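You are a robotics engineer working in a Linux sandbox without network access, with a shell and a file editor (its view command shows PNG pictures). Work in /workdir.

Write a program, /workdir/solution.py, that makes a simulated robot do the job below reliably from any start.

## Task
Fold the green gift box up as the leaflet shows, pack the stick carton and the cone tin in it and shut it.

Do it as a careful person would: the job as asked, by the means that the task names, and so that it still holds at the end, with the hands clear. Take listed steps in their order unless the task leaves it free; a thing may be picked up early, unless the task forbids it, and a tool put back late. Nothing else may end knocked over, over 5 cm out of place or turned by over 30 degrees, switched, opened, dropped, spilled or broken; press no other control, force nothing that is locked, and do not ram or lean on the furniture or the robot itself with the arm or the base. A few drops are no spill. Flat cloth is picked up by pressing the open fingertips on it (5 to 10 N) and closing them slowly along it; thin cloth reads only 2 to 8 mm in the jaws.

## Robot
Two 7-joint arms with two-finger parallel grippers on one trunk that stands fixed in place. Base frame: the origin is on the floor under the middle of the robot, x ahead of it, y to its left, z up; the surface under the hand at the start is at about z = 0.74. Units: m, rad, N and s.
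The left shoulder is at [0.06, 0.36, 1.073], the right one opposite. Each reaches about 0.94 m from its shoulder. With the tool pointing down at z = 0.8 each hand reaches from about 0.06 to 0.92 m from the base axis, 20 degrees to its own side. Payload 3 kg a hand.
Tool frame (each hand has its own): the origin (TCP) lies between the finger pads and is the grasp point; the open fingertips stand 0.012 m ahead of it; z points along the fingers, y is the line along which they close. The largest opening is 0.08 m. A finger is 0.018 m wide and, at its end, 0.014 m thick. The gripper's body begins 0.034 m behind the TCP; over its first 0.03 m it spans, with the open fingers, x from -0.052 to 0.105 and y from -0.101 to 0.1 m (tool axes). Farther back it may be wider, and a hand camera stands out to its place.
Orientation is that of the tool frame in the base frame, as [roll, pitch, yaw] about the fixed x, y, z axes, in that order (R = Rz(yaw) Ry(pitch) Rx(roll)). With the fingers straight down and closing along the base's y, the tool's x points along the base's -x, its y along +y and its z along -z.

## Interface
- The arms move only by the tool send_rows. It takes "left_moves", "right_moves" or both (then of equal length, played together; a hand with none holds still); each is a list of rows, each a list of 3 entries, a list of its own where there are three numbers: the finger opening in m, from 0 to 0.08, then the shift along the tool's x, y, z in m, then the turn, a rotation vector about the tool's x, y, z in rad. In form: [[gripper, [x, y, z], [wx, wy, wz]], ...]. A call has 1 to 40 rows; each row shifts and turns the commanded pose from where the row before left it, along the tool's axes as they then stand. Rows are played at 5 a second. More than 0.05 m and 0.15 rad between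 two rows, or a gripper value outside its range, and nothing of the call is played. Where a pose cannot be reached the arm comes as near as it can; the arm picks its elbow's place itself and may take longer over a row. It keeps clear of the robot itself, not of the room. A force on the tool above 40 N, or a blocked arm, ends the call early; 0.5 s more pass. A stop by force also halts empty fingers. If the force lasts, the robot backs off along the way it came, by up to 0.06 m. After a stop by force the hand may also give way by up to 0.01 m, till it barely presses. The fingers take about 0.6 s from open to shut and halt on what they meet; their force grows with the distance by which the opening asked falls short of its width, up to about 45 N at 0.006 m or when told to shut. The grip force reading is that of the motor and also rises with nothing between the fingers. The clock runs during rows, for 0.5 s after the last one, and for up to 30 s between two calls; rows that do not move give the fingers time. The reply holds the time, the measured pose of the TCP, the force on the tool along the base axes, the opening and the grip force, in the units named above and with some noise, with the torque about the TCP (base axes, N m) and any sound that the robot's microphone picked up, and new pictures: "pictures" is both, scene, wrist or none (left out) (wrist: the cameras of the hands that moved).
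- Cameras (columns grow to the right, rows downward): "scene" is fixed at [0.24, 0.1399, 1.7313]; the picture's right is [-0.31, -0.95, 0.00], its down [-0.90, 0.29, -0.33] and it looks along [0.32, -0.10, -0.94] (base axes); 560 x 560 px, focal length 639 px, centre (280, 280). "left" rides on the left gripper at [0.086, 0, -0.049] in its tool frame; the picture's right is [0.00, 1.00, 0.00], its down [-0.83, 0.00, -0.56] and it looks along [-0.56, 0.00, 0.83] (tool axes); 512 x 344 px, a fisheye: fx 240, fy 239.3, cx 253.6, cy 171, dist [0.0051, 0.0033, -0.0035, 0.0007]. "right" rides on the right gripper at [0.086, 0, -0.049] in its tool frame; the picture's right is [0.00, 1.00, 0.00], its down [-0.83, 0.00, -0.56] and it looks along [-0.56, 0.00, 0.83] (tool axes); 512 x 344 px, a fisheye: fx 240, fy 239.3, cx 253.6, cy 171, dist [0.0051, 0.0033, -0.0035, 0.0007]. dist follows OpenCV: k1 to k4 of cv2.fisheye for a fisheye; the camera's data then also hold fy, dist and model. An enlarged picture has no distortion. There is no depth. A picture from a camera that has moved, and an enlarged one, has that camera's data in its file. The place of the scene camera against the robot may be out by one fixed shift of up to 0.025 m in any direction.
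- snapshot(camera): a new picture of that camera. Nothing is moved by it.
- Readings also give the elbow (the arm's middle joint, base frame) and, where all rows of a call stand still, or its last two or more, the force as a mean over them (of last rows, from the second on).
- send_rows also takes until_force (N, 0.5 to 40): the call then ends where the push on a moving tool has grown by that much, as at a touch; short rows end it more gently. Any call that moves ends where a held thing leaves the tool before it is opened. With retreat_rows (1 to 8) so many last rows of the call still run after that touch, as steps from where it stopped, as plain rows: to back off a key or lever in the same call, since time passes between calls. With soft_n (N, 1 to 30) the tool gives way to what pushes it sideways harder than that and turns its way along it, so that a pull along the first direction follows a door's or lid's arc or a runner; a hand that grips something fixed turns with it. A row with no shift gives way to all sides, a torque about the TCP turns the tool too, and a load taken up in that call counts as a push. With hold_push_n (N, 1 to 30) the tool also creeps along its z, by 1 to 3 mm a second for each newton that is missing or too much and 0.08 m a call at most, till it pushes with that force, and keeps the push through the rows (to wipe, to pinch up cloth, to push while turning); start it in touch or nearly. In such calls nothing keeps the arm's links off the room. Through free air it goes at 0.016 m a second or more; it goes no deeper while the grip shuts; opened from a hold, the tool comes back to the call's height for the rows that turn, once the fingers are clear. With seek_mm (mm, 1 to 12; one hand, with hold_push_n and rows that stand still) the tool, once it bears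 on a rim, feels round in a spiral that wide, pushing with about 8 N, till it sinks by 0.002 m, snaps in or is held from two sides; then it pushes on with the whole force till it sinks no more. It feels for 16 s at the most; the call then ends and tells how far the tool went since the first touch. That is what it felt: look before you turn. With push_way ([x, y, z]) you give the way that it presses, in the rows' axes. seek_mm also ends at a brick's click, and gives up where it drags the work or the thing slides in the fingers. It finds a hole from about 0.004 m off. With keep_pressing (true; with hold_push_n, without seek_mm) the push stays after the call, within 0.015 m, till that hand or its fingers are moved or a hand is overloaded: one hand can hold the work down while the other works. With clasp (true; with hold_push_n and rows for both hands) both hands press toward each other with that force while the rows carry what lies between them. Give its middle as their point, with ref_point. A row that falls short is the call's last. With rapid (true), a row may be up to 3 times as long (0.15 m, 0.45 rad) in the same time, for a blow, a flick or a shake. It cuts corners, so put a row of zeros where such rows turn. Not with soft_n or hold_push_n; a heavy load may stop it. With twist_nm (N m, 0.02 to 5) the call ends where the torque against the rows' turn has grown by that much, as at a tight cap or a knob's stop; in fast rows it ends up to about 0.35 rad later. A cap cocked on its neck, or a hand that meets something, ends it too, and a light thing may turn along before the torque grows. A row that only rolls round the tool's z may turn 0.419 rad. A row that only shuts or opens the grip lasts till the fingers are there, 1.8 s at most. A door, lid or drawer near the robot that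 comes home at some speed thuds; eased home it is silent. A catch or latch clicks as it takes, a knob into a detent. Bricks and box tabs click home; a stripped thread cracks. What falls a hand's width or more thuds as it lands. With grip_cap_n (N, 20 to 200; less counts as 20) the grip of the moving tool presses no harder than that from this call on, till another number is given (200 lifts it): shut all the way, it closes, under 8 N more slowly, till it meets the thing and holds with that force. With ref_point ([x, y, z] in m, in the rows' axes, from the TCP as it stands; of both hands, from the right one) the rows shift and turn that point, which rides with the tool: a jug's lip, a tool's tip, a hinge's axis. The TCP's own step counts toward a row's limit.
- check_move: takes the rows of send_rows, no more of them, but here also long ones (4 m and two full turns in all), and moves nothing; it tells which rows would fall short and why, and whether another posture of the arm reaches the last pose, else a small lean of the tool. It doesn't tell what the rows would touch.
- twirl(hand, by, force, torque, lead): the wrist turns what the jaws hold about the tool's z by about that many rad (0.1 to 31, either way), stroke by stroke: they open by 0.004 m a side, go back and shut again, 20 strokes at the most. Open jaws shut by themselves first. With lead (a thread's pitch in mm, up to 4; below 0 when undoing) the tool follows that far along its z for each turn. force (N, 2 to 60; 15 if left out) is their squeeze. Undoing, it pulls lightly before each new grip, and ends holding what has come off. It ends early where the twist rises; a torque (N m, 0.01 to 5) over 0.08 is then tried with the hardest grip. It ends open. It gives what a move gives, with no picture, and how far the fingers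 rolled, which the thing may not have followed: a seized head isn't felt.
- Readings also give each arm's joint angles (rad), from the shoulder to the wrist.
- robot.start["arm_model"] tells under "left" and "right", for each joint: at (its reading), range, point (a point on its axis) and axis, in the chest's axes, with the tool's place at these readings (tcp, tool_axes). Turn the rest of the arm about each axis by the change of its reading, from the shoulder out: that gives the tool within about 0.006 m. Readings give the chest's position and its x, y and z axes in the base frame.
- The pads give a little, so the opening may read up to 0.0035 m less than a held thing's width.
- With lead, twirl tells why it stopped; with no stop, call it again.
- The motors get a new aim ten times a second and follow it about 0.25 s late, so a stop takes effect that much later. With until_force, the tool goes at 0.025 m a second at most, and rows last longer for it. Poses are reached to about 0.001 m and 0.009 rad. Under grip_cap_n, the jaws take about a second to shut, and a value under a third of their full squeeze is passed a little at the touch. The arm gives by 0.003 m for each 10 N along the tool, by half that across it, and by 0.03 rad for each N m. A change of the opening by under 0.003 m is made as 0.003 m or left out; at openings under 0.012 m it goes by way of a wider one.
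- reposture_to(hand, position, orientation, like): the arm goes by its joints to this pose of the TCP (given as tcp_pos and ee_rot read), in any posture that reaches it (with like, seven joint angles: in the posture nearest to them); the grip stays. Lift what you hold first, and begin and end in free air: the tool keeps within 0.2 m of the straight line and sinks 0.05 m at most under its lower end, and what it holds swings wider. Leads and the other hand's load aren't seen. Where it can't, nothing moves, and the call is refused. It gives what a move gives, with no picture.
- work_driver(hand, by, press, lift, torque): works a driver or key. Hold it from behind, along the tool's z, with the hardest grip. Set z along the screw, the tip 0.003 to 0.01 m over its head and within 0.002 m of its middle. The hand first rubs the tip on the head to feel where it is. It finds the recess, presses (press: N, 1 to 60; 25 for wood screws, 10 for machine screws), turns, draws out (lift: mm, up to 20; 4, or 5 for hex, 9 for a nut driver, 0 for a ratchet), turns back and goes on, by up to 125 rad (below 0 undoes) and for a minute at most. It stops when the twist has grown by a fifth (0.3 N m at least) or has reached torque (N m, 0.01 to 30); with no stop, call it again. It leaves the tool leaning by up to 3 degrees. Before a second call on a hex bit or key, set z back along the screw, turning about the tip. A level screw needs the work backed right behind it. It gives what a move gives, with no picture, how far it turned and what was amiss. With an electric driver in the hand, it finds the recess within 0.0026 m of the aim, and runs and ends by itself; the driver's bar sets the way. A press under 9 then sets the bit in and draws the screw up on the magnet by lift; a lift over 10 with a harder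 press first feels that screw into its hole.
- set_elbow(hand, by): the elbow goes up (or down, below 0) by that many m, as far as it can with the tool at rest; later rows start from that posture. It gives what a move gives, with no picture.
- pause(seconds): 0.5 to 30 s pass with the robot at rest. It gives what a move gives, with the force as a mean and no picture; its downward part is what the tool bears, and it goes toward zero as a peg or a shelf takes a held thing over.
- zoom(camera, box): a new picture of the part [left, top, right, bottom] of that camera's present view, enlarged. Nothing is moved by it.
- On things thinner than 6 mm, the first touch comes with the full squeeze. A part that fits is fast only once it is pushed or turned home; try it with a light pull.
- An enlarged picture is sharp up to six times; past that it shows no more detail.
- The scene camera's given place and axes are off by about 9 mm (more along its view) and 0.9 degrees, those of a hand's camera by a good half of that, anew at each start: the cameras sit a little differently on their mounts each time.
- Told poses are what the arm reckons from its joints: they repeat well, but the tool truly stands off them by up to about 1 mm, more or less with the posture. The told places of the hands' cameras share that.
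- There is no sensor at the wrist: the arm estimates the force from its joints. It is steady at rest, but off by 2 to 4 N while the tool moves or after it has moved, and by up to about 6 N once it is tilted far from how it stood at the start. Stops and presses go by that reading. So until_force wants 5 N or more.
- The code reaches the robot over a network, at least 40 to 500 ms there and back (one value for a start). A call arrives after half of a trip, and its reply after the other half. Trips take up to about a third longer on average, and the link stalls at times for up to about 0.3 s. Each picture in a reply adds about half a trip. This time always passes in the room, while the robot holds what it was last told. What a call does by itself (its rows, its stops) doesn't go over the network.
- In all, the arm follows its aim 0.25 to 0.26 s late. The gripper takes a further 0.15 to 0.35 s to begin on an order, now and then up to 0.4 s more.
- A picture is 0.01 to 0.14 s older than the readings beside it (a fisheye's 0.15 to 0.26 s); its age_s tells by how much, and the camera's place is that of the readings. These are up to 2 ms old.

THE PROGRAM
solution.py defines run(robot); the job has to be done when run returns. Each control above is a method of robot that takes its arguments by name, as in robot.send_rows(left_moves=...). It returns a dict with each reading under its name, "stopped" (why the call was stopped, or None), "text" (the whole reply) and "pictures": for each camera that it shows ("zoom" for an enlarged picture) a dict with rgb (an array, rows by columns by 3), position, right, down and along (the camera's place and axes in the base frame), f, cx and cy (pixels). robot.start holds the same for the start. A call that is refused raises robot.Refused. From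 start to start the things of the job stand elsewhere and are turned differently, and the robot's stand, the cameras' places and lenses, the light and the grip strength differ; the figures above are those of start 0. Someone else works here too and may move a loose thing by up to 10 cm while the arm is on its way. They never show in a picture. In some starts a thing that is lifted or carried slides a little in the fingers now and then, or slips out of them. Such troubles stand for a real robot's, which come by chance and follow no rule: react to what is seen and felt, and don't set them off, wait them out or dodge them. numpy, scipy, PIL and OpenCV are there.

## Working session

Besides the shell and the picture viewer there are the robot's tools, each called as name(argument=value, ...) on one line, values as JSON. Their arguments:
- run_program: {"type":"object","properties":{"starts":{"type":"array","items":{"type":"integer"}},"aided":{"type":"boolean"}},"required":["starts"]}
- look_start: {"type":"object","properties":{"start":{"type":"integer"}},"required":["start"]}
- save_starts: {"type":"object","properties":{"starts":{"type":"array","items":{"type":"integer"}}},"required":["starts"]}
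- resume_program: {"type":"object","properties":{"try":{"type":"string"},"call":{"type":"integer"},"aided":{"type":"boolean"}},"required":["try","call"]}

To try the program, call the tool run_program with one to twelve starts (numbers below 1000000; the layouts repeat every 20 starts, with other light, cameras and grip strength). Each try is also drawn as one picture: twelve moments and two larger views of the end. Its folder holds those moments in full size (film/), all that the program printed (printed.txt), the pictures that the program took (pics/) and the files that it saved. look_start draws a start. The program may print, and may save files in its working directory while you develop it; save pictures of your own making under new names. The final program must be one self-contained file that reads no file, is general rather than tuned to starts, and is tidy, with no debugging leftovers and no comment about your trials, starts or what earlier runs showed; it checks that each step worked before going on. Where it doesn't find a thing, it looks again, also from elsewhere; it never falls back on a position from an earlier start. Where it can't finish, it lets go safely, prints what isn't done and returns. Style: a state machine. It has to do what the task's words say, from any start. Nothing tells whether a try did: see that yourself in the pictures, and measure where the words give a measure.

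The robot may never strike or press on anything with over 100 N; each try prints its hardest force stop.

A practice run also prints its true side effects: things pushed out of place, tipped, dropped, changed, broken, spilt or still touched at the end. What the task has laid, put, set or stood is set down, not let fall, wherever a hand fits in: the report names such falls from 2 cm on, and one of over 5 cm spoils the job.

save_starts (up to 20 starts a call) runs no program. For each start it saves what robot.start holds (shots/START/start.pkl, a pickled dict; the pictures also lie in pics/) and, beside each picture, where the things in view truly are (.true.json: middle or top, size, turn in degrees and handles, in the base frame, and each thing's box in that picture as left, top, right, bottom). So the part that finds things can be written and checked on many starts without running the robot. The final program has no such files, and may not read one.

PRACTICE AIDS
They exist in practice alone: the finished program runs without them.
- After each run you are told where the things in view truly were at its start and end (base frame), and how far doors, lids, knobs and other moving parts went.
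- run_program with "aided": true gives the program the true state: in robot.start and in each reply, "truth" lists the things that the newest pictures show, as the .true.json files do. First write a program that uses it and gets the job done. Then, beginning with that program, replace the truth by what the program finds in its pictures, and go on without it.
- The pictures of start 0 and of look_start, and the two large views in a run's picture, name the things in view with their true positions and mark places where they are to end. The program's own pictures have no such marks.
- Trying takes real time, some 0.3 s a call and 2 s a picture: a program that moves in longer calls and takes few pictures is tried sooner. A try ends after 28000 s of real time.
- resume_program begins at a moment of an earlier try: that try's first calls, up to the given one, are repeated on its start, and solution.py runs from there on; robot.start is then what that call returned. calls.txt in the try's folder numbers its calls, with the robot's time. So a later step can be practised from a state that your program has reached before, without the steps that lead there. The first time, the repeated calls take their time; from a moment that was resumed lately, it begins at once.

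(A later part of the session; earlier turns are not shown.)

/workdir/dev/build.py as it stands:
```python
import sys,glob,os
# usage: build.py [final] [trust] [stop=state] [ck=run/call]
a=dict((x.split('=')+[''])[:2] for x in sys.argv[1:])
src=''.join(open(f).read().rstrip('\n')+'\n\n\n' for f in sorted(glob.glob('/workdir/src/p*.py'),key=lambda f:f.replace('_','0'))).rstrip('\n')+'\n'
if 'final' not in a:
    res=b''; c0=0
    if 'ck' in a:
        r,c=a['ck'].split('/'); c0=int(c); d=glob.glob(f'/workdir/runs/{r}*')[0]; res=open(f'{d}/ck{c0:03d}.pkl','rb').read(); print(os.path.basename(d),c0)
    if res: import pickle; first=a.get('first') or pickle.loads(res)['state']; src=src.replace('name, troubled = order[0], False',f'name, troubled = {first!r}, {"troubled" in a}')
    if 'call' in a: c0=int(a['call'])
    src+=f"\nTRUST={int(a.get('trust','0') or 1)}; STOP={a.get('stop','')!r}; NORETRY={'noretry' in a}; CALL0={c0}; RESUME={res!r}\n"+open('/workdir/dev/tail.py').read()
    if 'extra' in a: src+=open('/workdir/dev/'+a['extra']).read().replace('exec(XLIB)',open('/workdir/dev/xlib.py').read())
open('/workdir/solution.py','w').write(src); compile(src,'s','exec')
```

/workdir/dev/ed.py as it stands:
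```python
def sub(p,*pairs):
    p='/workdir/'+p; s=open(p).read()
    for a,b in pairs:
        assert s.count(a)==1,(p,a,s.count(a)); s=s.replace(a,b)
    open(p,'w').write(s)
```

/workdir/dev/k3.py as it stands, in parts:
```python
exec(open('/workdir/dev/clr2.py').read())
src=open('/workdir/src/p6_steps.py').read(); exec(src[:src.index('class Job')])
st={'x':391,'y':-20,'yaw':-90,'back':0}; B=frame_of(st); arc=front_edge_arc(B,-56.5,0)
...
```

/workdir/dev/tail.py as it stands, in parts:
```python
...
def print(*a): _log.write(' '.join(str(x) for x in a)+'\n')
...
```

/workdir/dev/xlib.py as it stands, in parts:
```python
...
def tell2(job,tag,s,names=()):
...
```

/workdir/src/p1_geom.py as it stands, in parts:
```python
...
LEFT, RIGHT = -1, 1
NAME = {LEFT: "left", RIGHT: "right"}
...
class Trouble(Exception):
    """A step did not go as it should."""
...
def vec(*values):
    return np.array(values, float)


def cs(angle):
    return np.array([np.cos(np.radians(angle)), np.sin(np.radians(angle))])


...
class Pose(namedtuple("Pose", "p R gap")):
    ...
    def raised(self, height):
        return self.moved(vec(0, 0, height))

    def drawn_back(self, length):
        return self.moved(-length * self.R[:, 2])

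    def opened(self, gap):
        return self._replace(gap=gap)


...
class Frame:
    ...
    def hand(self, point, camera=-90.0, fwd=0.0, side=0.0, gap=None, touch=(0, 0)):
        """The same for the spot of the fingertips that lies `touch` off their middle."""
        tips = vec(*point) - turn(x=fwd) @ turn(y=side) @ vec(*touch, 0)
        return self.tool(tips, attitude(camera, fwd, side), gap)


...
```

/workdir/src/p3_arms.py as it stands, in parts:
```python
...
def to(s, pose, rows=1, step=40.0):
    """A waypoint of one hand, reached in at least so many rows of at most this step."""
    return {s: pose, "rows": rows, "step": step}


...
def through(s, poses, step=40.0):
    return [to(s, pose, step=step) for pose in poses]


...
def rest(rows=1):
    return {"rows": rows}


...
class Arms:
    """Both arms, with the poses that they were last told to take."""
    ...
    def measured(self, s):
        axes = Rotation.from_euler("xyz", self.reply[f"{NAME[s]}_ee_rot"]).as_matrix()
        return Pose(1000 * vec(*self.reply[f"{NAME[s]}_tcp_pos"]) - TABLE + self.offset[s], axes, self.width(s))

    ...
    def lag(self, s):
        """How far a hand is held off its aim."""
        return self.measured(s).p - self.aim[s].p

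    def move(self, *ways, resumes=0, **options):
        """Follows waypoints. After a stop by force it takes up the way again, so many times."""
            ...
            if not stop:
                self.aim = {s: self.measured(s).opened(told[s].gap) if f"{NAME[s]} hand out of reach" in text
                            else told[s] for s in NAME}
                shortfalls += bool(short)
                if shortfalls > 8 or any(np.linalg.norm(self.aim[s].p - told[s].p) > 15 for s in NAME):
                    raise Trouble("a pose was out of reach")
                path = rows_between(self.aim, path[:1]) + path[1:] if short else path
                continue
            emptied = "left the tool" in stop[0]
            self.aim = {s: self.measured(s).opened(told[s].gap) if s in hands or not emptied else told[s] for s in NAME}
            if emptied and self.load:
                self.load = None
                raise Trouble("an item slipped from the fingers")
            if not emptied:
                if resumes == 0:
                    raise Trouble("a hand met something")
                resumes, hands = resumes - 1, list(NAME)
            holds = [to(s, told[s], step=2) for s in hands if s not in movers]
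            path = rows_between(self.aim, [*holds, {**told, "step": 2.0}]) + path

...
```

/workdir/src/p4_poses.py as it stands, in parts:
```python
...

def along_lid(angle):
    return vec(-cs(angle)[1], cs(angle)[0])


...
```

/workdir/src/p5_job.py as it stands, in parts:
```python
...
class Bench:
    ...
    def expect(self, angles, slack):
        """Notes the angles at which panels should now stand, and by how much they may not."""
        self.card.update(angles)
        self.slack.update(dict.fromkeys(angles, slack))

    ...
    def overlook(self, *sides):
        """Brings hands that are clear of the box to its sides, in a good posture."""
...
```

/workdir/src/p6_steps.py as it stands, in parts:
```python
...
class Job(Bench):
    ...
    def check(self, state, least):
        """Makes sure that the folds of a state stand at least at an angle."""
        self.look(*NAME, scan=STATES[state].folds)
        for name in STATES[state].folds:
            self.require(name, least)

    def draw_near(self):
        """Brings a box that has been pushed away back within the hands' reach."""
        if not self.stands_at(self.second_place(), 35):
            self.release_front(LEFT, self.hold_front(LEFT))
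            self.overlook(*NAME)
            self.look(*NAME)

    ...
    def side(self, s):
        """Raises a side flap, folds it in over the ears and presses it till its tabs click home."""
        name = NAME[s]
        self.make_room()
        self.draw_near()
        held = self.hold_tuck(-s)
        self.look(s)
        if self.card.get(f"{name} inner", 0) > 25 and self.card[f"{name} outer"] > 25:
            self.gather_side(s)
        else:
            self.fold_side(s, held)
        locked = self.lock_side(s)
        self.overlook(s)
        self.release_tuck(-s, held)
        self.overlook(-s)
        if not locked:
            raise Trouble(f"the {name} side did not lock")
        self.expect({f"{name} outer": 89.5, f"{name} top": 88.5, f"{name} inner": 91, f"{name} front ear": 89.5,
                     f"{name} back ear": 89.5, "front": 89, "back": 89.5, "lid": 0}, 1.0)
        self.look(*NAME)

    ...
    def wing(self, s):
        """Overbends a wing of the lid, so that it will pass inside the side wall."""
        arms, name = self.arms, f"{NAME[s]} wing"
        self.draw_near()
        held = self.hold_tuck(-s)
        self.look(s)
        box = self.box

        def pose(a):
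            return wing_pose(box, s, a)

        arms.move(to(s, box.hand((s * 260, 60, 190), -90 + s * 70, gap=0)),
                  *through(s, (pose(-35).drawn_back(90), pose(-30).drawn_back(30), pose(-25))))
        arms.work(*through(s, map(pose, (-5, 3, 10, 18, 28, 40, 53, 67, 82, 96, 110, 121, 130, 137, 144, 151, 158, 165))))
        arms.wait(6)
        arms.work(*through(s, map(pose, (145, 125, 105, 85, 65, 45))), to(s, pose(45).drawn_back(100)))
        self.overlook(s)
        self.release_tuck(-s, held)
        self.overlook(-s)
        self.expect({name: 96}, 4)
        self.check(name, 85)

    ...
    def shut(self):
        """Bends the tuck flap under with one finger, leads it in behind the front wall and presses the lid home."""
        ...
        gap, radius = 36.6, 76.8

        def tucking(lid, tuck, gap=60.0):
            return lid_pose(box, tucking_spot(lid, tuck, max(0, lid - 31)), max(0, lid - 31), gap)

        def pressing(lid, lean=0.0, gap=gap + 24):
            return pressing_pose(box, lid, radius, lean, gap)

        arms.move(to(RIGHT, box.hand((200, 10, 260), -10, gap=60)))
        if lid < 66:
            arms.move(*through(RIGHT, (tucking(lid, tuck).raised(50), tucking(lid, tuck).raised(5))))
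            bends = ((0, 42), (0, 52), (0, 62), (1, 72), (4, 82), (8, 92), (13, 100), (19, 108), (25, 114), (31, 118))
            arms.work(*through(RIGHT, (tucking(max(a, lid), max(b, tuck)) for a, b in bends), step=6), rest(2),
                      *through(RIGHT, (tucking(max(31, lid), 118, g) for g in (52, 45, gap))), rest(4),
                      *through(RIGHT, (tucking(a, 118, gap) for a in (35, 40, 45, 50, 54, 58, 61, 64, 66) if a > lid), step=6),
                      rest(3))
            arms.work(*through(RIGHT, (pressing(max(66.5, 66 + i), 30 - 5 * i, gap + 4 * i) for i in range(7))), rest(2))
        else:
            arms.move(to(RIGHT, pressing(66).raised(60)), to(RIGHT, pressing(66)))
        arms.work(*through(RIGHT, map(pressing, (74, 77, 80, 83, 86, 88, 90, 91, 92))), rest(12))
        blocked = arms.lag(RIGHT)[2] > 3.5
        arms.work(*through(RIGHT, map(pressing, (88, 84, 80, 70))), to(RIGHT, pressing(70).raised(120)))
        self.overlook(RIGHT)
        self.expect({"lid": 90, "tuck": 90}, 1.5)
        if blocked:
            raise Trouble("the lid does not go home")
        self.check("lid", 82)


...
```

```bash
cd /workdir && for r in 099_start3 099_start13 099_start17 099_start8 098_start1 098_start5; do echo $r; grep " shut:" runs/$r/moves.txt | head -7 | sed -e 's/ j\[[^]]*\]//g' -e 's/ l \[.* r \[/ r [/' | cut -c1-120; done; cat dev/xlib.py; cat dev/z2.py | head -30; ls runs/099_start17/film
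```

```text
099_start3
#258 655s shut:1734 r [ 494. -140.  272.] e[ 0.8  0.4 -0.9] F[-1.  0. -1.] w59.7
#259 657s shut:1736 r [546.  61. 222.] e[ 0.3  0.4 -0.5] F[-1.  1.  1.] w59.7
#262 674s shut:1738 r [447.  60.  95.] e[ 1.2  1.8 17.2] F[ 0. -0. 36.] w42.5
#263 677s shut:1742 r [436.  60. 100.] e[ 0.8 -1.3  0. ] F[1. 2. 2.] w60.1
#264 682s shut:1745 r [431.  60.  74.] e[ 5.8  0.1 17.9] F[ 8. -6. 38.] w60.1
#265 684s shut:1747 r [437.  60. 222.] e[ 1.5 -1.  -1. ] F[ 0.  2. -2.] w60.1
099_start13
#279 643s shut:1734 r [ 490. -138.  272.] e[-0.3 -0.5 -0.1] F[ 1. -0. -0.] w59.7
#280 646s shut:1736 r [538.  64. 222.] e[ 0.6  0.3 -0.8] F[0. 1. 1.] w59.7
#284 662s shut:1738 r [437.  63. 118.] e[0. 0. 0.] F[-0. -1.  6.] w36.7
099_start17
#267 612s shut:1734 r [ 485. -140.  272.] e[ 0.9  0.4 -0.4] F[ 1. -1. -1.] w59.7
#268 615s shut:1736 r [537.  62. 226.] e[ 0.3  0.3 -0.3] F[-1. -1. -1.] w59.7
#270 627s shut:1738 r [434.  58.  95.] e[ 3.6  1.7 13. ] F[-0. -8. 30.] w41.8
#271 630s shut:1742 r [423.  58. 100.] e[3.5 0.7 4.5] F[ 5. -3. 12.] w60.5
#274 641s shut:1745 r [418.  58.  74.] e[2.9 1.8 5.3] F[ 6. -3.  9.] w61.0
#275 643s shut:1747 r [423.  58. 222.] e[ 0.2 -0.1  0.3] F[-1. -2. -1.] w61.0
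099_start8
#247 579s shut:1734 r [ 500. -141.  272.] e[ 0.5 -0.  -0.3] F[ 1.  1. -1.] w59.6
#248 582s shut:1736 r [543.  63. 226.] e[ 0.6 -0.   0.2] F[ 1.  2. -3.] w59.6
#251 594s shut:1738 r [441.  55.  95.] e[-0.1  0.2  0.3] F[2. 2. 0.] w36.8
#252 596s shut:1742 r [429.  54. 100.] e[ 0.   0.1 -0.2] F[0. 0. 2.] w60.0
#253 602s shut:1745 r [425.  54.  74.] e[-0.1  0.3  0.1] F[-2.  2.  1.] w60.0
#254 604s shut:1747 r [430.  54. 222.] e[-0.5  0.  -1.3] F[ 0.  3. -4.] w60.0
098_start1
#270 618s shut:1729 r [ 495. -141.  272.] e[-0.5  0.3  0.8] F[-1. -2. -2.] w59.8
#271 621s shut:1731 r [550.  60. 226.] e[-0.1  0.4  0.2] F[-0. -1.  1.] w59.8
#273 633s shut:1733 r [447.  58.  95.] e[-0.   0.2  0.4] F[-2. -2.  7.] w37.4
#274 635s shut:1737 r [436.  58. 100.] e[0.9 0.2 0. ] F[ 1. -1.  3.] w60.5
#275 640s shut:1740 r [431.  58.  74.] e[0.2 0.4 0.4] F[-0.  0.  5.] w60.2
#276 642s shut:1742 r [436.  58. 222.] e[ 1.1  0.1 -1.8] F[-1. -1. -2.] w60.2
098_start5
#316 794s shut:1729 r [ 491. -139.  272.] e[ 0.5 -0.7  0.1] F[ 0. -2. -0.] w59.8
#317 797s shut:1731 r [531.  62. 203.] e[0.1 0.4 1.3] F[1. 0. 3.] w60.0
#319 808s shut:1733 r [443.  61.  95.] e[0.7 0.4 2.1] F[-1. -3.  5.] w38.2
#320 810s shut:1737 r [432.  60. 100.] e[ 1.7 -0.   1.3] F[ 3. -1.  3.] w60.9
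#321 815s shut:1740 r [427.  60.  74.] e[ 1.  -0.2  1.9] F[-0. -0.  4.] w60.4
#322 817s shut:1742 r [432.  60. 222.] e[ 0.5 -0.   0.3] F[ 2. -0. -0.] w60.6
def tell(job,tag,s=None,cam=None):
    spy=job.arms.robot; spy.T={}; spy.snapshot(camera=cam or 'scene'); t=true_card(spy.T); a=job.arms; B=job.box
    o=f'[{tag}] {spy.t:.0f}s '+' '.join(f"{NAME[h][0]}: e{a.lag(h)@B.R} F{(vec(*a.reply[NAME[h]+'_force'])@B.R).round()} w{a.width(h):.1f}" for h in ([s] if s else NAME))
    o+=' | '+' '.join(f'{_short(k)}={v:.1f}' for k,v in t.items() if k in PANELS and abs(v)>1.5)
    if 'x' in t: o+=f" box {B.local(frame_of(t).o)[:2]} {wrap(t['yaw']-B.yaw):.1f}"
    print(o); return t
def run(robot):
    job=Job(robot)
    try: experiment(job,job.arms)
    except Exception: print(traceback.format_exc()[-700:])
def tell2(job,tag,s,names=()):
    spy=job.arms.robot; spy.T={}
    for c in ('scene',NAME[-s],NAME[s]): spy.snapshot(camera=c)
    t=true_card(spy.T); a=job.arms; B=job.box
    o=f'[{tag}] #{spy.n} '+' '.join(f"{NAME[h][0]}: e{a.lag(h)@B.R} F{(vec(*a.reply[NAME[h]+'_force'])@B.R).round()} w{a.width(h):.1f}" for h in NAME)
    o+=' | '+' '.join(f'{_short(k)}={v:.1f}' for k,v in t.items() if k in PANELS and abs(v)>1.5 and not k.startswith(NAME[-s]))
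    b=spy.T.get('green gift box')
    if b: o+=f" box {B.local(1000*vec(*b['centre'])-TABLE)} yaw {wrap(b['yaw']-B.yaw):.1f} tilt {b.get('tilt',0):.1f}"
    for n in names:
        if n in spy.T: o+=f" {_short(n)}{B.local(1000*vec(*spy.T[n]['centre'])-TABLE)}"
    try:
        o1,o2,o3=(t[f'{NAME[s]} {k}'] for k in ('outer','top','inner'))
        if o2>20: o+=f' tab {vec(108.2,1.5)+61.2*cs(o1)+6.7*cs(o1+o2)+62*cs(o1+o2+o3)}'
    except KeyError: pass
    print(o); return t
exec(XLIB)
def experiment(job,arms):
    job.card.update(x=478.3,y=59.1,yaw=-89.2); held=job.box; job.card.update(x=478.9,y=59.4,yaw=-88.8); box=job.box; s=RIGHT
    def holder(radius, roll=0.0): return {-s: tuck_grip_pose(held, -s, 90, radius, 0, roll)}
    A=lambda x,z,gap: box.hand((s*x,-8,z),gap=gap); T=lambda tag: tell2(job,tag,s)
    arms.aim={s:folding_pose(box,s,*FOLD_OVER[0]),**holder(199.5)}
    arms.work(*through(s,(folding_pose(box,s,*p) for p in FOLD_OVER[1:6]),step=6),to(s,folding_pose(box,s,71,160,0),step=15))
    job.overlook(s); T('half'); job.card['right outer']=47
    job.fold_side(s,held); T('folded')
    arms.work(to(s,A(100,24,35)),rest(2),to(s,A(101,24,20)),rest(3)); T('20')
    arms.work(to(s,A(104,24,50)),rest(3),to(s,A(104,130,50))); job.overlook(s); T('sprung')
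    job.gather_side(s); T('gathered')
    print(job.lock_side(s)); T('locked')
00_0s.png
01_37s.png
02_71s.png
03_98s.png
04_126s.png
05_164s.png
06_245s.png
07_313s.png
08_389s.png
09_488s.png
10_647s.png
11_677s.png
```

```bash
cd /workdir && sed -n 1,213p src/p1_geom.py | sed -n 20,213p
```

```text
class Trouble(Exception):
    """A step did not go as it should."""


# ---------------------------------------------------------------- geometry

def vec(*values):
    return np.array(values, float)


def cs(angle):
    return np.array([np.cos(np.radians(angle)), np.sin(np.radians(angle))])


def wrap(angle, period=360.0):
    return (angle + period / 2) % period - period / 2


def turn(x=0.0, y=0.0, z=0.0):
    """The rotation by a rotation vector."""
    return cv2.Rodrigues(np.radians(vec(x, y, z)))[0]


def unit(v):
    return v / np.linalg.norm(v, axis=-1, keepdims=True)


def along_outline(corners, step):
    """Evenly spaced points round a polygon, and the direction of the outline at each."""
    points, ways = [], []
    for a, b in zip(corners, np.roll(corners, -1, axis=0)):
        n = max(1, round(np.linalg.norm(b - a) / step))
        points += [a + (b - a) * (i + 0.5) / n for i in range(n)]
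        ways += [unit(b - a)] * n
    return np.array(points), np.array(ways)


class Pose(namedtuple("Pose", "p R gap")):
    """A tool's place, axes and opening; a gap of None keeps the opening."""

    def moved(self, shift):
        return self._replace(p=self.p + shift)

    def raised(self, height):
        return self.moved(vec(0, 0, height))

    def drawn_back(self, length):
        return self.moved(-length * self.R[:, 2])

    def opened(self, gap):
        return self._replace(gap=gap)


def attitude(camera=-90.0, fwd=0.0, side=0.0):
    """Fingers down with the camera at an azimuth, then leaning towards -Y and towards +X."""
    return turn(x=fwd) @ turn(y=side) @ turn(z=camera) @ np.diag([1.0, -1.0, -1.0])


class Frame:
    """Axes that lie on the table."""

    def __init__(self, x=0.0, y=0.0, yaw=0.0):
        self.o, self.yaw, self.R = vec(x, y, 0), yaw, turn(z=yaw)

    def world(self, *point):
        return self.o + self.R @ vec(*point)

    def local(self, point):
        return (point - self.o) @ self.R

    def tool(self, tips, axes, gap=None):
        """The pose that has the middle of the fingertips at a point."""
        return Pose(self.world(*(vec(*tips) - 12 * axes[:, 2])), self.R @ axes, gap)

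    def hand(self, point, camera=-90.0, fwd=0.0, side=0.0, gap=None, touch=(0, 0)):
        """The same for the spot of the fingertips that lies `touch` off their middle."""
        tips = vec(*point) - turn(x=fwd) @ turn(y=side) @ vec(*touch, 0)
        return self.tool(tips, attitude(camera, fwd, side), gap)


WORLD = Frame()
FACING = Frame(yaw=-90)


# ---------------------------------------------------------------- the card

Panel = namedtuple("Panel", "parent hinge outward corners")
CARD = 3.0
SLOT = (-240, -120)


def _mirror(corners, sx, sy=1):
    return [(sx * x, sy * y) for x, y in corners]


def _symmetric(corners, sx, sy):
    return corners + _mirror(corners, sx, sy)[::-1]


def _panels():
    ear = [(105, 59.5), (153.5, 59.5), (157, 63), (157, 99.5), (132, 113.3), (105, 115)]
    wing = [(97, 120), (110.8, 122.4), (123, 129.7), (133, 140), (141.3, 151.7), (149.8, 165.5),
            (149, 201.5), (97, 220)]
    tuck = [(92.4, 227.5), (92.4, 257.6), (90.6, 266.8), (85.4, 274.6), (77.6, 279.8), (68.4, 281.6)]
    front = [(105, -56.5), (105, -116.7), (10.5, -116.7), (7.4, -109.3), (2, -106.4)]
    panels = {
        "base": Panel(None, (0, 56.5), (0, -1), _symmetric([(108.2, -56.5), (108.2, 56.5)], -1, 1)),
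        "front": Panel("base", (0, -56.5), (0, -1), _symmetric(front, -1, 1)),
        "back": Panel("base", (0, 56.5), (0, 1), _symmetric([(105, 56.5), (105, 117.7)], -1, 1)),
        "lid": Panel("back", (0, 117.7), (0, 1), _symmetric([(97, 117.7), (97, 227.5)], -1, 1)),
        "tuck": Panel("lid", (0, 227.5), (0, 1), _symmetric(tuck, -1, 1)),
    }
    for s, side in NAME.items():
        for name, parent, x, corners in (
                ("front ear", "front", 105, _mirror(ear, 1, -1)),
                ("back ear", "back", 105, ear),
                ("wing", "lid", 97, wing),
                ("outer", "base", 108.2, _symmetric([(108.2, 57.8), (169.4, 57.8)], 1, -1)),
                ("top", f"{side} outer", 169.4, _symmetric([(169.4, 55), (176.1, 55)], 1, -1)),
                ("inner", f"{side} top", 176.1, _symmetric([(176.1, 53.8), (234.5, 50.7)], 1, -1))):
            panels[f"{side} {name}"] = Panel(parent, (s * x, 0), (s, 0), _mirror(corners, s))
    for name, panel in panels.items():
        corners = np.array(panel.corners, np.float32)
        if cv2.contourArea(corners, oriented=True) < 0:
            corners = corners[::-1]
        panels[name] = panel._replace(corners=corners.astype(float))
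    return panels


PANELS = _panels()


def _panel_map():
    """Which panel lies at each square millimetre of the flat card."""
    image = np.full((410, 480), -1, np.int32)
    for i, panel in enumerate(PANELS.values()):
        cv2.fillPoly(image, [np.round(16 * (panel.corners - SLOT)).astype(np.int32)], i, shift=4)
    return image


PANEL_MAP = _panel_map()


def panel_at(xy):
    ij = np.round(np.nan_to_num(xy - SLOT, nan=-1)).clip(0, (479, 409)).astype(int)
    return PANEL_MAP[ij[:, 1], ij[:, 0]]


def _samples():
    """Points on the panels' outlines and on their faces, each with its panel's number."""
    edges = []
    for i, panel in enumerate(PANELS.values()):
        xy, way = along_outline(panel.corners, 5.0)
        out = np.c_[way[:, 1], -way[:, 0]]
        neighbour = panel_at(xy + 1.5 * out)
        kin = [j for j, (name, other) in enumerate(PANELS.items())
               if name == panel.parent or other.parent == list(PANELS)[i]]
        edges.append(np.c_[np.full(len(xy), i), xy, out, ~np.isin(neighbour, kin)])
    edges = np.vstack(edges)
    grid = np.mgrid[-228:229:19, -108:280:19].reshape(2, -1).T.astype(float)
    grid = grid[panel_at(grid) >= 0]
    return edges[:, 0].astype(int), edges[:, 1:3], edges[:, 3:5], edges[:, 5] > 0, panel_at(grid), grid


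EDGE_PANEL, EDGE_XY, EDGE_OUT, EDGE_CUT, FACE_PANEL, FACE_XY = _samples()


def frame_of(state):
    return Frame(state["x"], state["y"], state["yaw"])


def arrange(state):
    """Rotations and shifts that take each panel of the flat card to its place in the world.

    A state holds the box's x, y and yaw, the angle of each panel that is folded, and the
    pitch by which the base has tipped up about its back hinge.
    """
    placed = {None: (turn(z=state["yaw"]), vec(state["x"], state["y"], 0))}
    pitch = state.get("pitch", 0.0)
    angles = {**state, "base": pitch, "back": state.get("back", 0.0) + pitch}
    for name, panel in PANELS.items():
        R, t = placed[panel.parent]
        angle, hinge = angles.get(name, 0.0), vec(*panel.hinge, CARD / 2)
        fold = turn(angle * panel.outward[1], -angle * panel.outward[0])
        placed[name] = R @ fold, R @ (hinge - fold @ hinge) + t
    return tuple(np.array([placed[name][i] for name in PANELS]) for i in (0, 1))


def place(arranged, panels, points):
    return np.einsum("nij,nj->ni", arranged[0][panels], points) + arranged[1][panels]
```

```bash
cd /workdir && cat > tmp/e.py <<'EOF'
exec(open('dev/ed.py').read())
sub('src/p4_poses.py',
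('''def along_lid(angle):''','''def steadying_pose(box, press):
    """The left fingertips on the top edge of the left side, leaning away from the lid."""
    return box.hand((0.4 * press - 109, 0, 63.5 - press), 180, side=-45, gap=64)


def along_lid(angle):'''))
sub('src/p6_steps.py',
('self.check(name, 85)','self.check(name, 72)'),
('''        self.draw_near()
        arms, box, lid, tuck = self.arms''','''        if self.card["lid"] < 10:
            self.draw_near()
        arms, box, lid, tuck = self.arms'''),
('''        arms.move(to(RIGHT, box.hand((200, 10, 260), -10, gap=60)))
        if lid < 66:
''','''        arms.move({RIGHT: box.hand((200, 10, 260), -10, gap=60), LEFT: steadying_pose(box, 0).drawn_back(110)},
                  to(LEFT, steadying_pose(box, 0).drawn_back(25)))
        arms.work(*through(LEFT, (steadying_pose(box, -6), steadying_pose(box, -2))), rest(),
                  to(LEFT, steadying_pose(box, 5.5), 6), rest(2))
        if not 2.5 < arms.lag(LEFT)[2] < 10:
            raise Trouble("the fingertips did not land on the side")
        if lid < 66:
'''),
('''        arms.work(*through(RIGHT, map(pressing, (88, 84, 80, 70))), to(RIGHT, pressing(70).raised(120)))
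        self.overlook(RIGHT)
        self.expect({"lid": 90, "tuck": 90}, 1.5)
        if blocked:
            raise Trouble("the lid does not go home")
''','''        arms.work(*through(RIGHT, map(pressing, (88, 84, 80, 70))), to(RIGHT, pressing(70).raised(120)))
        arms.work(to(LEFT, steadying_pose(box, -3), 4), to(LEFT, steadying_pose(box, -3).drawn_back(110)))
        self.overlook(*NAME)
        if blocked:
            raise Trouble("the lid does not go home")
        self.expect({"lid": 90, "tuck": 90}, 1.5)
'''))
EOF
python3 tmp/e.py; cat > dev/z3.py <<'EOF'
exec(XLIB)
def experiment(job,arms):
    w=Arms.work; n=[0]
    def work(self,*a,**k):
        try: w(self,*a,**k)
        finally:
            n[0]+=1; tell2(job,f'w{n[0]}',RIGHT)
    Arms.work=work
    job.shut()
EOF
python3 dev/build.py ck=099_start17/266 extra=z3.py; sed -n 1,40p dev/clr2.py; ls runs/099_start13/ck*
```

```text
099_start17 266
import glob,builtins
for f in ('p1_geom.py','p2_vision.py','p2b_things.py','p3_arms.py','p4_poses.py'): exec(open('/workdir/src/'+f).read())
np.set_printoptions(precision=1,suppress=True,linewidth=170)
def _samp(P):
    e=along_outline(P,3.)[0]; lo,hi=P.min(0),P.max(0); C=P.astype(np.float32)
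    f=[(x,y) for x in np.arange(lo[0],hi[0],5) for y in np.arange(lo[1],hi[1],5) if cv2.pointPolygonTest(C,(float(x),float(y)),False)>0]
    q=np.vstack([e,P,f]); return np.c_[q,np.full(len(q),1.5)]
SAMP=[_samp(p.corners) for p in PANELS.values()]
def cloud(st): R,t=arrange(st); return {k:SAMP[i]@R[i].T+t[i] for i,k in enumerate(PANELS)}
def boxes(w):
    h=w/2; o={'body':(-19.5,19.5,-101,101,-110,-34),'nub':(-52,-28,-16,16,-85,-43),'cam':(76,106,-14,14,-80,-46),'grip':(-24,24,-88,88,-158,-110)}
    for s,n in ((1,'+'),(-1,'-')):
        a=sorted((s*h,s*(h+14))); o['tip'+n]=(-9,9,a[0],a[1],-6,12)
        a=sorted((s*(h+8),s*(h+19))); o['mid'+n]=(-10,10,a[0],a[1],-20,-6)
        a=sorted((s*(h+5),s*(h+24))); o['up'+n]=(-10.5,10.5,a[0],a[1],-34,-20)
    return {k:np.array(b,float).reshape(3,2) for k,b in o.items()}
def caps(P,s):
    sh=(SHOULDER[s]-P.p)@P.R; j=vec(0,0,-207)+88*unit(sh*(1,1,0))
    return {'stalk':(vec(22,0,-92),vec(80,0,-68),7),'wrist':(vec(0,0,-150),vec(0,0,-250),47),'j6':(j,j+vec(0,0,-5),62)}
def sdf(P,s,pts):
    q=(pts-P.p)@P.R; o={}
    for k,b in boxes(P.gap or 0).items():
        d=np.abs(q-b.mean(1))-(b[:,1]-b[:,0])/2; o[k]=(np.linalg.norm(np.maximum(d,0),axis=1)+np.minimum(d.max(1),0)).min()
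    for k,(a,c,r) in caps(P,s).items():
        t=np.clip((q-a)@(c-a)/((c-a)@(c-a)),0,1); o[k]=(np.linalg.norm(q-a-t[:,None]*(c-a),axis=1)-r).min()
    return o
_sph=unit(np.random.default_rng(0).normal(size=(150,3))); _hp={}
def handpts(P,s):
    w=round(P.gap or 0)
    if w not in _hp:
        o={}
        for k,b in boxes(w).items():
            G=np.stack(np.meshgrid(*[np.linspace(*b[i],max(2,int((b[i,1]-b[i,0])/7)+1)) for i in range(3)]),-1).reshape(-1,3)
            o[k]=G[((G==b[:,0])|(G==b[:,1])).any(1)]
        _hp[w]=o
    o=dict(_hp[w])
    for k,(a,c,r) in caps(P,s).items(): o[k]=np.concatenate([a+(c-a)*t+r*_sph for t in (0,.5,1)])
    return {k:v@P.R.T+P.p for k,v in o.items()}
def clear(st,hands,lim=10,skip=(),C=None):
    C=C or cloud(st); out=[]
runs/099_start13/ck012.pkl
runs/099_start13/ck025.pkl
runs/099_start13/ck050.pkl
runs/099_start13/ck062.pkl
runs/099_start13/ck072.pkl
runs/099_start13/ck089.pkl
runs/099_start13/ck109.pkl
runs/099_start13/ck129.pkl
runs/099_start13/ck149.pkl
runs/099_start13/ck167.pkl
runs/099_start13/ck188.pkl
runs/099_start13/ck209.pkl
runs/099_start13/ck224.pkl
runs/099_start13/ck235.pkl
runs/099_start13/ck239.pkl
runs/099_start13/ck252.pkl
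runs/099_start13/ck266.pkl
runs/099_start13/ck278.pkl
runs/099_start13/ck295.pkl
runs/099_start13/ck308.pkl
```

resume_program(try="099_start17", call=266, aided=true)

```text
start 17: the program ran to its end; ended at 649 s after 30 calls; force stops 0; side effects: stick carton was let fall 3 cm into its place; picture: runs/100_start17/film.png
truly, at the start (base frame, m): green gift box middle [0.418, 0.087, 0.741], turned -81.0 degrees; stick carton middle [0.469, 0.408, 0.749], turned 10.0 degrees; green gift box inside top [0.422, 0.087, 0.743], turned -81.0 degrees; cone tin middle [0.505, -0.207, 0.749], turned -129.0 degrees; green gift box right inner wall middle [0.45, -0.117, 0.741], turned to 0.0 degrees (shut 90.0, open 0.0); green gift box right back ear middle [0.523, -0.028, 0.741], turned to 0.0 degrees (shut 90.0, open 0.0); green gift box right wall top middle [0.445, -0.084, 0.741], turned to 0.0 degrees (shut 90.0, open 0.0); green gift box left lid wing middle [0.571, 0.232, 0.741], turned to 0.0 degrees (shut 90.0, open 0.0); green gift box left back ear middle [0.483, 0.228, 0.741], turned to 0.0 degrees (shut 90.0, open 0.0); green gift box right lid wing middle [0.608, -0.005, 0.741], turned to 0.0 degrees (shut 90.0, open 0.0); green gift box right outer wall middle [0.44, -0.051, 0.741], turned to 0.0 degrees (shut 90.0, open 0.0); green gift box left inner wall middle [0.386, 0.29, 0.741], turned to 0.0 degrees (shut 90.0, open 0.0); green gift box left wall top middle [0.392, 0.258, 0.741], turned to 0.0 degrees (shut 90.0, open 0.0); green gift box left outer wall middle [0.397, 0.224, 0.741], turned to -0.0 degrees (shut 90.0, open 0.0); green gift box right front ear middle [0.354, -0.055, 0.741], turned to -0.0 degrees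 (shut 90.0, open 0.0); green gift box lid middle [0.589, 0.113, 0.741], turned to -0.0 degrees (shut 90.0, open 0.0)
truly, at the end (base frame, m): green gift box right wall top middle [0.462, -0.049, 0.803], turned to 88.9 degrees (shut 90.0, open 0.0); green gift box left wall top middle [0.462, 0.161, 0.803], turned to 89.1 degrees (shut 90.0, open 0.0); green gift box right outer wall middle [0.462, -0.052, 0.772], turned to 89.5 degrees (shut 90.0, open 0.0); green gift box right lid wing middle [0.462, -0.039, 0.779], turned to 95.2 degrees (shut 90.0, open 0.0); green gift box right inner wall middle [0.462, -0.045, 0.773], turned to 90.4 degrees (shut 90.0, open 0.0); green gift box left outer wall middle [0.462, 0.165, 0.772], turned to 89.5 degrees (shut 90.0, open 0.0); green gift box left lid wing middle [0.463, 0.151, 0.779], turned to 95.2 degrees (shut 90.0, open 0.0); green gift box left inner wall middle [0.462, 0.157, 0.773], turned to 90.3 degrees (shut 90.0, open 0.0); green gift box lid middle [0.462, 0.056, 0.801], turned to 90.4 degrees (shut 90.0, open 0.0); green gift box back wall middle [0.518, 0.056, 0.772], turned to 91.2 degrees (shut 90.0, open 0.0); green gift box tuck flap middle [0.408, 0.056, 0.772], turned to 89.2 degrees (shut 90.0, open 0.0); green gift box front wall middle [0.405, 0.056, 0.772], turned to 89.1 degrees (shut 90.0, open 0.0); leaflet middle [0.808, 0.111, 0.873], turned -88.0 degrees
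truly, parts that move: green gift box right inner wall turns from 90 (shut) to 0 (open) degrees: 0 at the start, 0 to 105.8 on the way, 90.4 at the end; green gift box right back ear turns from 90 (shut) to 0 (open) degrees: 0 at the start, -18.9 to 90 on the way, 89.5 at the end; green gift box right wall top turns from 90 (shut) to 0 (open) degrees: 0 at the start, 0 to 99.1 on the way, 88.9 at the end; green gift box left lid wing turns from 90 (shut) to 0 (open) degrees: 0 at the start, 0 to 161.7 on the way, 95.2 at the end; green gift box left back ear turns from 90 (shut) to 0 (open) degrees: 0 at the start, -18.9 to 90 on the way, 90 at the end; green gift box right lid wing turns from 90 (shut) to 0 (open) degrees: 0 at the start, 0 to 163.3 on the way, 95.2 at the end; green gift box right outer wall turns from 90 (shut) to 0 (open) degrees: 0 at the start, 0 to 90.4 on the way, 89.5 at the end; green gift box left inner wall turns from 90 (shut) to 0 (open) degrees: 0 at the start, 0 to 108.1 on the way, 90.3 at the end
```

```bash
cd /workdir; sed -e 's/r[iot]=[0-9.]* //g; s/r[fb]e=[0-9.]* //g; s/ tab.*//' runs/100_start17/log.txt | cut -c1-230
```

```text
[w1] #271 l: e[-1.5  0.4  5.1] F[-0.  1. 12.] w63.7 r: e[-0.2  0.1 -0.5] F[ 1.  0. -1.] w59.7 | back=89.6 front=89.6 tuck=43.0 rw=95.3 box [-0.4  0.1  1. ] yaw 0.2 tilt 0.0
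  NOTE #273 628s send_rows stopped in row 40 (right hand): the held thing left the tool; the commanded pose is now the measured one
[w2] #277 l: e[-1.7  0.6  4.1] F[1. 1. 2.] w63.7 r: e[-0.5 -0.2  0. ] F[ 3. -3.  2.] w36.7 | tuck=125.1 lid=62.5 front=89.6 rw=95.3 back=91.3 box [ 1.4 -4.   1. ] yaw -1.8 tilt 0.0
[w3] #281 l: e[-1.7  0.4  3.4] F[ 2.  1. -1.] w63.7 r: e[-0.2  0.6  0. ] F[3. 1. 3.] w61.0 | tuck=103.5 lid=68.1 front=89.2 rw=95.2 back=91.3 box [ 3.3 -7.   1. ] yaw -1.8 tilt 0.0
[w4] #285 l: e[-1.7  0.3  3.4] F[ 2.  1. -1.] w63.7 r: e[-0.4  0.4  0.7] F[2. 0. 4.] w61.0 | tuck=89.2 front=89.1 lid=90.4 back=91.2 rw=95.2
[w5] #289 l: e[-1.8  0.4  3.3] F[ 1.  2. -1.] w63.7 r: e[ 0.1  0.4 -1.3] F[ 2. -1. -1.] w61.0 | lid=90.4 back=91.2 tuck=89.2 front=89.1 rw=95.2
[w6] #293 l: e[-1.8  1.6  3. ] F[ 2.  2. -1.] w63.7 r: e[-0.1  0.5 -1. ] F[ 3. -1. -2.] w61.0 | lid=90.4 tuck=89.2 front=89.1 rw=95.2 back=91.2
  look #296 648s ag 0.98 at [461.9  55.5 -90. ] cpu 1.2 lid=90/86
```

View /workdir/runs/100_start17/film.png

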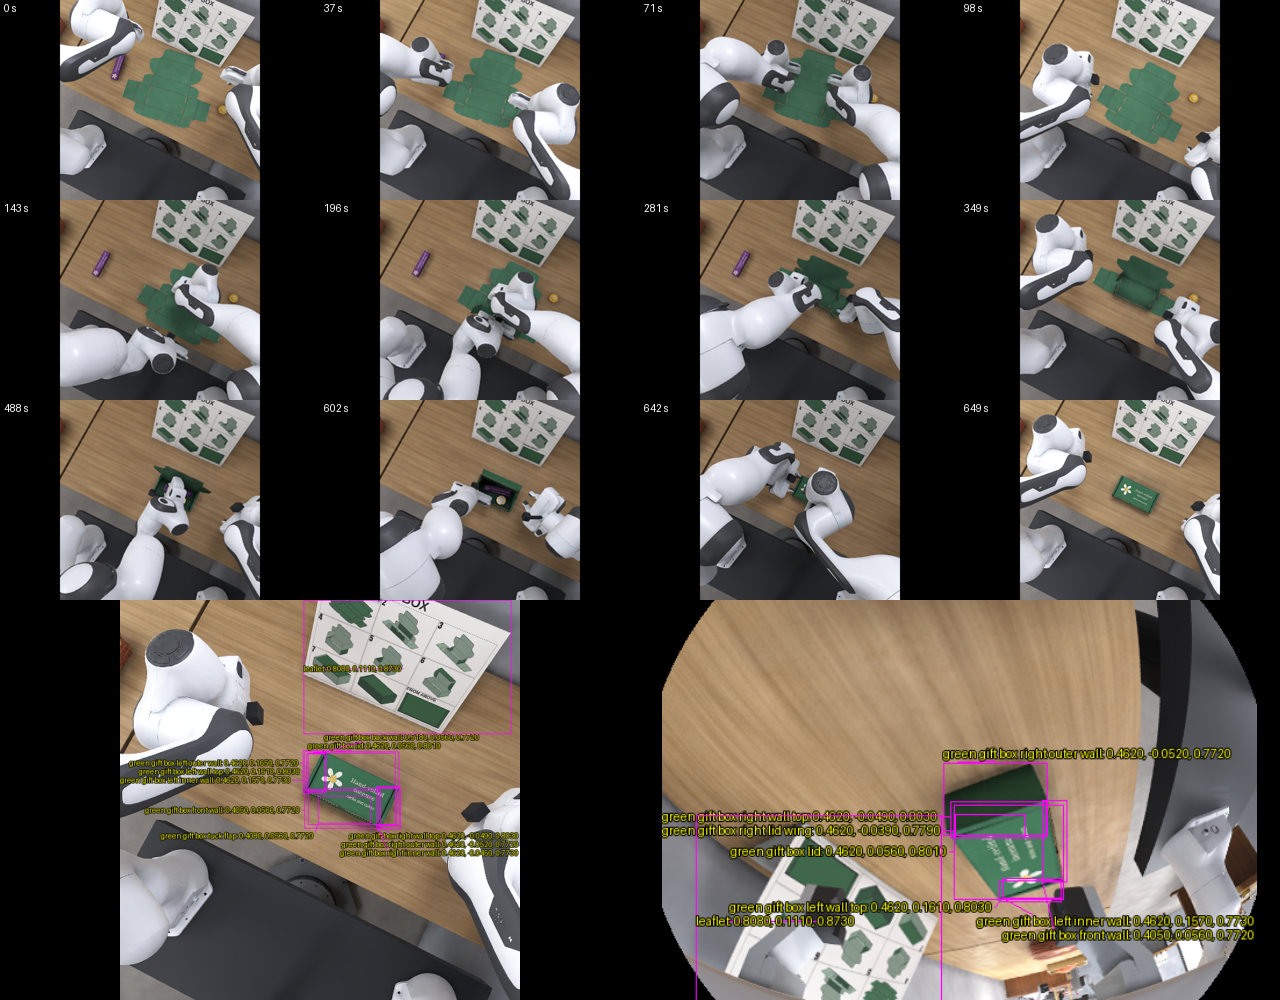

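```bash
cd /workdir && grep -H "left the tool" runs/0[6-9]*/log.txt runs/0[6-9]*/printed.txt 2>/dev/null | cut -c1-150 | tail -30
```

```text
runs/076_start3/log.txt:NOTE stopped in row 5 (right hand): the held thing left the tool; the commanded pose is now the measured one
runs/092_start4/log.txt:  NOTE #264 533s send_rows stopped in row 29 (right hand): the held thing left the tool; the commanded pose is now the measure
runs/093_start0/log.txt:  NOTE #331 730s send_rows stopped in row 28 (right hand): the held thing left the tool; the commanded pose is now the measure
runs/098_start1/log.txt:  NOTE #272 629s send_rows stopped in row 36 (right hand): the held thing left the tool; the commanded pose is now the measure
runs/099_start13/log.txt:  NOTE #281 654s send_rows stopped in row 35 (right hand): the held thing left the tool; the commanded pose is now the measur
runs/099_start17/log.txt:  NOTE #269 623s send_rows stopped in row 37 (right hand): the held thing left the tool; the commanded pose is now the measur
runs/099_start3/log.txt:  NOTE #260 666s send_rows stopped in row 37 (right hand): the held thing left the tool; the commanded pose is now the measure
runs/099_start8/log.txt:  NOTE #249 588s send_rows stopped in row 30 (right hand): the held thing left the tool; the commanded pose is now the measure
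runs/099_start8/log.txt:  NOTE #250 590s send_rows stopped in row 5 (right hand): the held thing left the tool; the commanded pose is now the measured
```

```bash
cd /workdir && grep -B3 -A4 "left the tool" runs/076_start3/log.txt | cut -c1-260; grep -rl "left the tool" runs/*/ --include=*.txt | head -20; grep -n "stopped in row" runs/098_start5/log.txt | head; grep -E "^#(12[2-6]) " runs/098_start5/moves.txt | sed -e 's/ j\[[^]]*\]//g' | cut -c1-170
```

```text
      bw=90.4 fw=89.5 liw=91.9 llw=95.9 low=89.5 lwt=87.4 lid=9.7 rbe=89.5 riw=90.1 rlw=96.3 rwt=89.2 tf=84.4 | box [3.8 3.7] dyaw 0.8 z 0.741 tilt 0
[30,116] t=603.0 l: e=[ 0.1  0.4 -0.1] a=0.1 F=[ 0.7 -1.7 -1.6] w=70.2 r: e=[ 0.8 -0.3  2.1] a=0.3 F=[-2.5  0.4  5.4] w=60.1 ey=-0.16
      bw=91.3 fw=89.5 liw=91.9 llw=95.9 low=89.6 lwt=87.4 lid=30.8 riw=90.1 rlw=96.3 row=89.5 rwt=89.2 tf=113.6 | box [3.6 3.6] dyaw 0.7 z 0.741 tilt 0
NOTE stopped in row 5 (right hand): the held thing left the tool; the commanded pose is now the measured one
[ABORT] t=605.7 l: e=[ 0.3  0.4 -0.2] a=0.2 F=[ 2.3 -0.3 -0.8] w=70.2 r: e=[0. 0. 0.] a=0.0 F=[0.3 1.3 0.1] w=36.7 ey=-0.15
[abort] t=605.7 l: e=[ 0.3  0.4 -0.2] a=0.2 F=[ 2.3 -0.3 -0.8] w=70.2 r: e=[0. 0. 0.] a=0.0 F=[0.3 1.3 0.1] w=36.7 ey=-0.15
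      bw=91.3 fw=89.5 liw=91.9 llw=95.8 low=89.6 lwt=87.4 lid=27.2 riw=90.1 rlw=95.5 row=89.5 rwt=89.2 tf=119.5 | box [3.6 0. ] dyaw -0.1 z 0.742 tilt 0
runs/076_start3/log.txt
runs/092_start4/log.txt
runs/093_start0/log.txt
runs/098_start1/log.txt
runs/099_start13/log.txt
runs/099_start17/log.txt
runs/099_start3/log.txt
runs/099_start8/log.txt
runs/100_start17/log.txt
20:  NOTE #70 135s send_rows stopped in row 10 (right hand): the force on the tool passed its limit at 40 N (the readings are from after the stop); the commanded pose is now the measured one
33:  NOTE #124 289s send_rows stopped in row 40 (right hand): the force on the tool passed its limit at 40 N (the readings are from after the stop); the commanded pose is now the measured one
#123 280s back:1469 l [483. 155.   7.] e[ 2.6 -1.   8.1] F[ 1.  2. 22.] w71.4 r [765. -88.  52.] e[-0.4  0.2  0.5] F[-1.  0. -2.] w70.0
#125 295s back:1470 l [483. 155.   7.] e[ 1.8 -1.   7.8] F[-0.  2. 23.] w71.7 r [500. -70.  27.] e[ 4.  -1.2  6.9] F[ 7. -2. 18.] w69.4
```

```bash
cd /workdir && cat > tmp/e.py <<'EOF'
exec(open('dev/ed.py').read())
sub('src/p3_arms.py',
('''            emptied = "left the tool" in stop[0]
            self.aim = {s: self.measured(s).opened(told[s].gap) if s in hands or not emptied else told[s] for s in NAME}
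            if emptied and self.load:
                self.load = None
                raise Trouble("an item slipped from the fingers")
            if not emptied:
                if resumes == 0:
                    raise Trouble("a hand met something")
                resumes, hands = resumes - 1, list(NAME)
            holds = [to(s, told[s], step=2) for s in hands if s not in movers]
''','''            self.aim, hands = {s: self.measured(s).opened(told[s].gap) for s in NAME}, list(NAME)
            if "left the tool" not in stop[0]:
                resumes -= 1
            elif self.load:
                self.load = None
                raise Trouble("an item slipped from the fingers")
            if resumes < 0:
                raise Trouble("a hand met something")
            holds = [to(s, told[s], step=2) for s in NAME if s not in movers]
'''))
EOF
python3 tmp/e.py; cat > dev/z3.py <<'EOF'
exec(XLIB)
def experiment(job,arms):
    w=Arms.work; n=[0]
    def work(self,*a,**k):
        n[0]+=1; step=CH if n[0] in (2,3,4) else 99
        for i in range(0,len(a),step):
            w(self,*a[i:i+step],**k); t=tell2(job,f'w{n[0]}.{i}',RIGHT)
            if 'lid' in t and 'tuck' in t:
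                L=t['lid']+t.get('back',90)-90; h=vec(56.5,1.5)+61.2*cs(t.get('back',90)); print('      tip',h+109.8*along_lid(L)+54.1*along_lid(L+t['tuck']))
    Arms.work=work
    job.card['y']+=DY; job.card['x']+=DX
    job.shut()
CH,DX,DY=3,0,0
EOF
python3 dev/build.py ck=099_start17/266 extra=z3.py
cat > dev/ll.sh <<'EOF'
#!/bin/bash
sed -e 's/r[iot]=[0-9.]* //g; s/r[fb]e=[0-9.]* //g; s/ tab.*//; s/\(front\|rw\|back\)=[0-9.]* //g; s/#[0-9]* //' /workdir/runs/$1*/log.txt | awk '/^      tip/{printf " %s",$0; next}{printf "\n%s",$0}' | tr -s ' ' | cut -c1-230
EOF
chmod +x dev/ll.sh
```

```text
099_start17 266
```

resume_program(try="099_start17", call=266, aided=true)

```text
start 17: the program ran to its end; ended at 658 s after 57 calls; force stops 3, the hardest at 44 N; side effects: gift mailer lid is still touched; gift mailer left side is still touched; gift mailer left roll is still touched; gift mailer flap is still touched; stick carton was let fall 3 cm into its place; picture: runs/101_start17/film.png
truly, at the start (base frame, m): green gift box middle [0.418, 0.087, 0.741], turned -81.0 degrees; stick carton middle [0.469, 0.408, 0.749], turned 10.0 degrees; green gift box inside top [0.422, 0.087, 0.743], turned -81.0 degrees; cone tin middle [0.505, -0.207, 0.749], turned -129.0 degrees; green gift box right inner wall middle [0.45, -0.117, 0.741], turned to 0.0 degrees (shut 90.0, open 0.0); green gift box right back ear middle [0.523, -0.028, 0.741], turned to 0.0 degrees (shut 90.0, open 0.0); green gift box right wall top middle [0.445, -0.084, 0.741], turned to 0.0 degrees (shut 90.0, open 0.0); green gift box left lid wing middle [0.571, 0.232, 0.741], turned to 0.0 degrees (shut 90.0, open 0.0); green gift box left back ear middle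 [0.483, 0.228, 0.741], turned to 0.0 degrees (shut 90.0, open 0.0); green gift box right lid wing middle [0.608, -0.005, 0.741], turned to 0.0 degrees (shut 90.0, open 0.0); green gift box right outer wall middle [0.44, -0.051, 0.741], turned to 0.0 degrees (shut 90.0, open 0.0); green gift box left inner wall middle [0.386, 0.29, 0.741], turned to 0.0 degrees (shut 90.0, open 0.0); green gift box left wall top middle [0.392, 0.258, 0.741], turned to 0.0 degrees (shut 90.0, open 0.0); green gift box left outer wall middle [0.397, 0.224, 0.741], turned to -0.0 degrees (shut 90.0, open 0.0); green gift box right front ear middle [0.354, -0.055, 0.741], turned to -0.0 degrees (shut 90.0, open 0.0); green gift box lid middle [0.589, 0.113, 0.741], turned to -0.0 degrees (shut 90.0, open 0.0)
truly, at the end (base frame, m): green gift box middle [0.433, 0.058, 0.741], turned -91.0 degrees; stick carton middle [0.457, 0.055, 0.752], turned -81.0 degrees; green gift box inside top [0.437, 0.058, 0.743], turned -91.0 degrees; cone tin middle [0.418, 0.014, 0.752], turned -174.0 degrees; green gift box tuck flap middle [0.405, 0.058, 0.885], turned to 77.8 degrees (shut 90.0, open 0.0); green gift box lid middle [0.46, 0.057, 0.849], turned to 32.7 degrees (shut 90.0, open 0.0); green gift box left wall top middle [0.435, 0.162, 0.803], turned to 88.8 degrees (shut 90.0, open 0.0); green gift box left lid wing middle [0.442, 0.153, 0.837], turned to 95.2 degrees (shut 90.0, open 0.0); green gift box left outer wall middle [0.435, 0.166, 0.772], turned to 90.2 degrees (shut 90.0, open 0.0); green gift box left inner wall middle [0.435, 0.159, 0.773], turned to 90.5 degrees (shut 90.0, open 0.0); green gift box right lid wing middle [0.438, -0.037, 0.837], turned to 95.2 degrees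 (shut 90.0, open 0.0); green gift box front wall middle [0.376, 0.059, 0.772], turned to 89.6 degrees (shut 90.0, open 0.0); green gift box back wall middle [0.489, 0.057, 0.772], turned to 90.2 degrees (shut 90.0, open 0.0); green gift box right wall top middle [0.431, -0.047, 0.803], turned to 88.6 degrees (shut 90.0, open 0.0); green gift box right inner wall middle [0.431, -0.043, 0.773], turned to 90.7 degrees (shut 90.0, open 0.0); green gift box right outer wall middle [0.431, -0.051, 0.772], turned to 89.5 degrees (shut 90.0, open 0.0)
truly, parts that move: green gift box right inner wall turns from 90 (shut) to 0 (open) degrees: 0 at the start, 0 to 90.7 on the way, 90.7 at the end; green gift box right back ear turns from 90 (shut) to 0 (open) degrees: 0 at the start, 0 to 0 on the way, 0 at the end; green gift box right wall top turns from 90 (shut) to 0 (open) degrees: 0 at the start, 0 to 89 on the way, 88.6 at the end; green gift box left lid wing turns from 90 (shut) to 0 (open) degrees: 0 at the start, 0 to 95.2 on the way, 95.2 at the end; green gift box left back ear turns from 90 (shut) to 0 (open) degrees: 0 at the start, 0 to 0 on the way, 0 at the end; green gift box right lid wing turns from 90 (shut) to 0 (open) degrees: 0 at the start, 0 to 95.3 on the way, 95.2 at the end; green gift box right outer wall turns from 90 (shut) to 0 (open) degrees: 0 at the start, 0 to 89.6 on the way, 89.5 at the end; green gift box left inner wall turns from 90 (shut) to 0 (open) degrees: 0 at the start, 0 to 90.5 on the way, 90.5 at the end
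```

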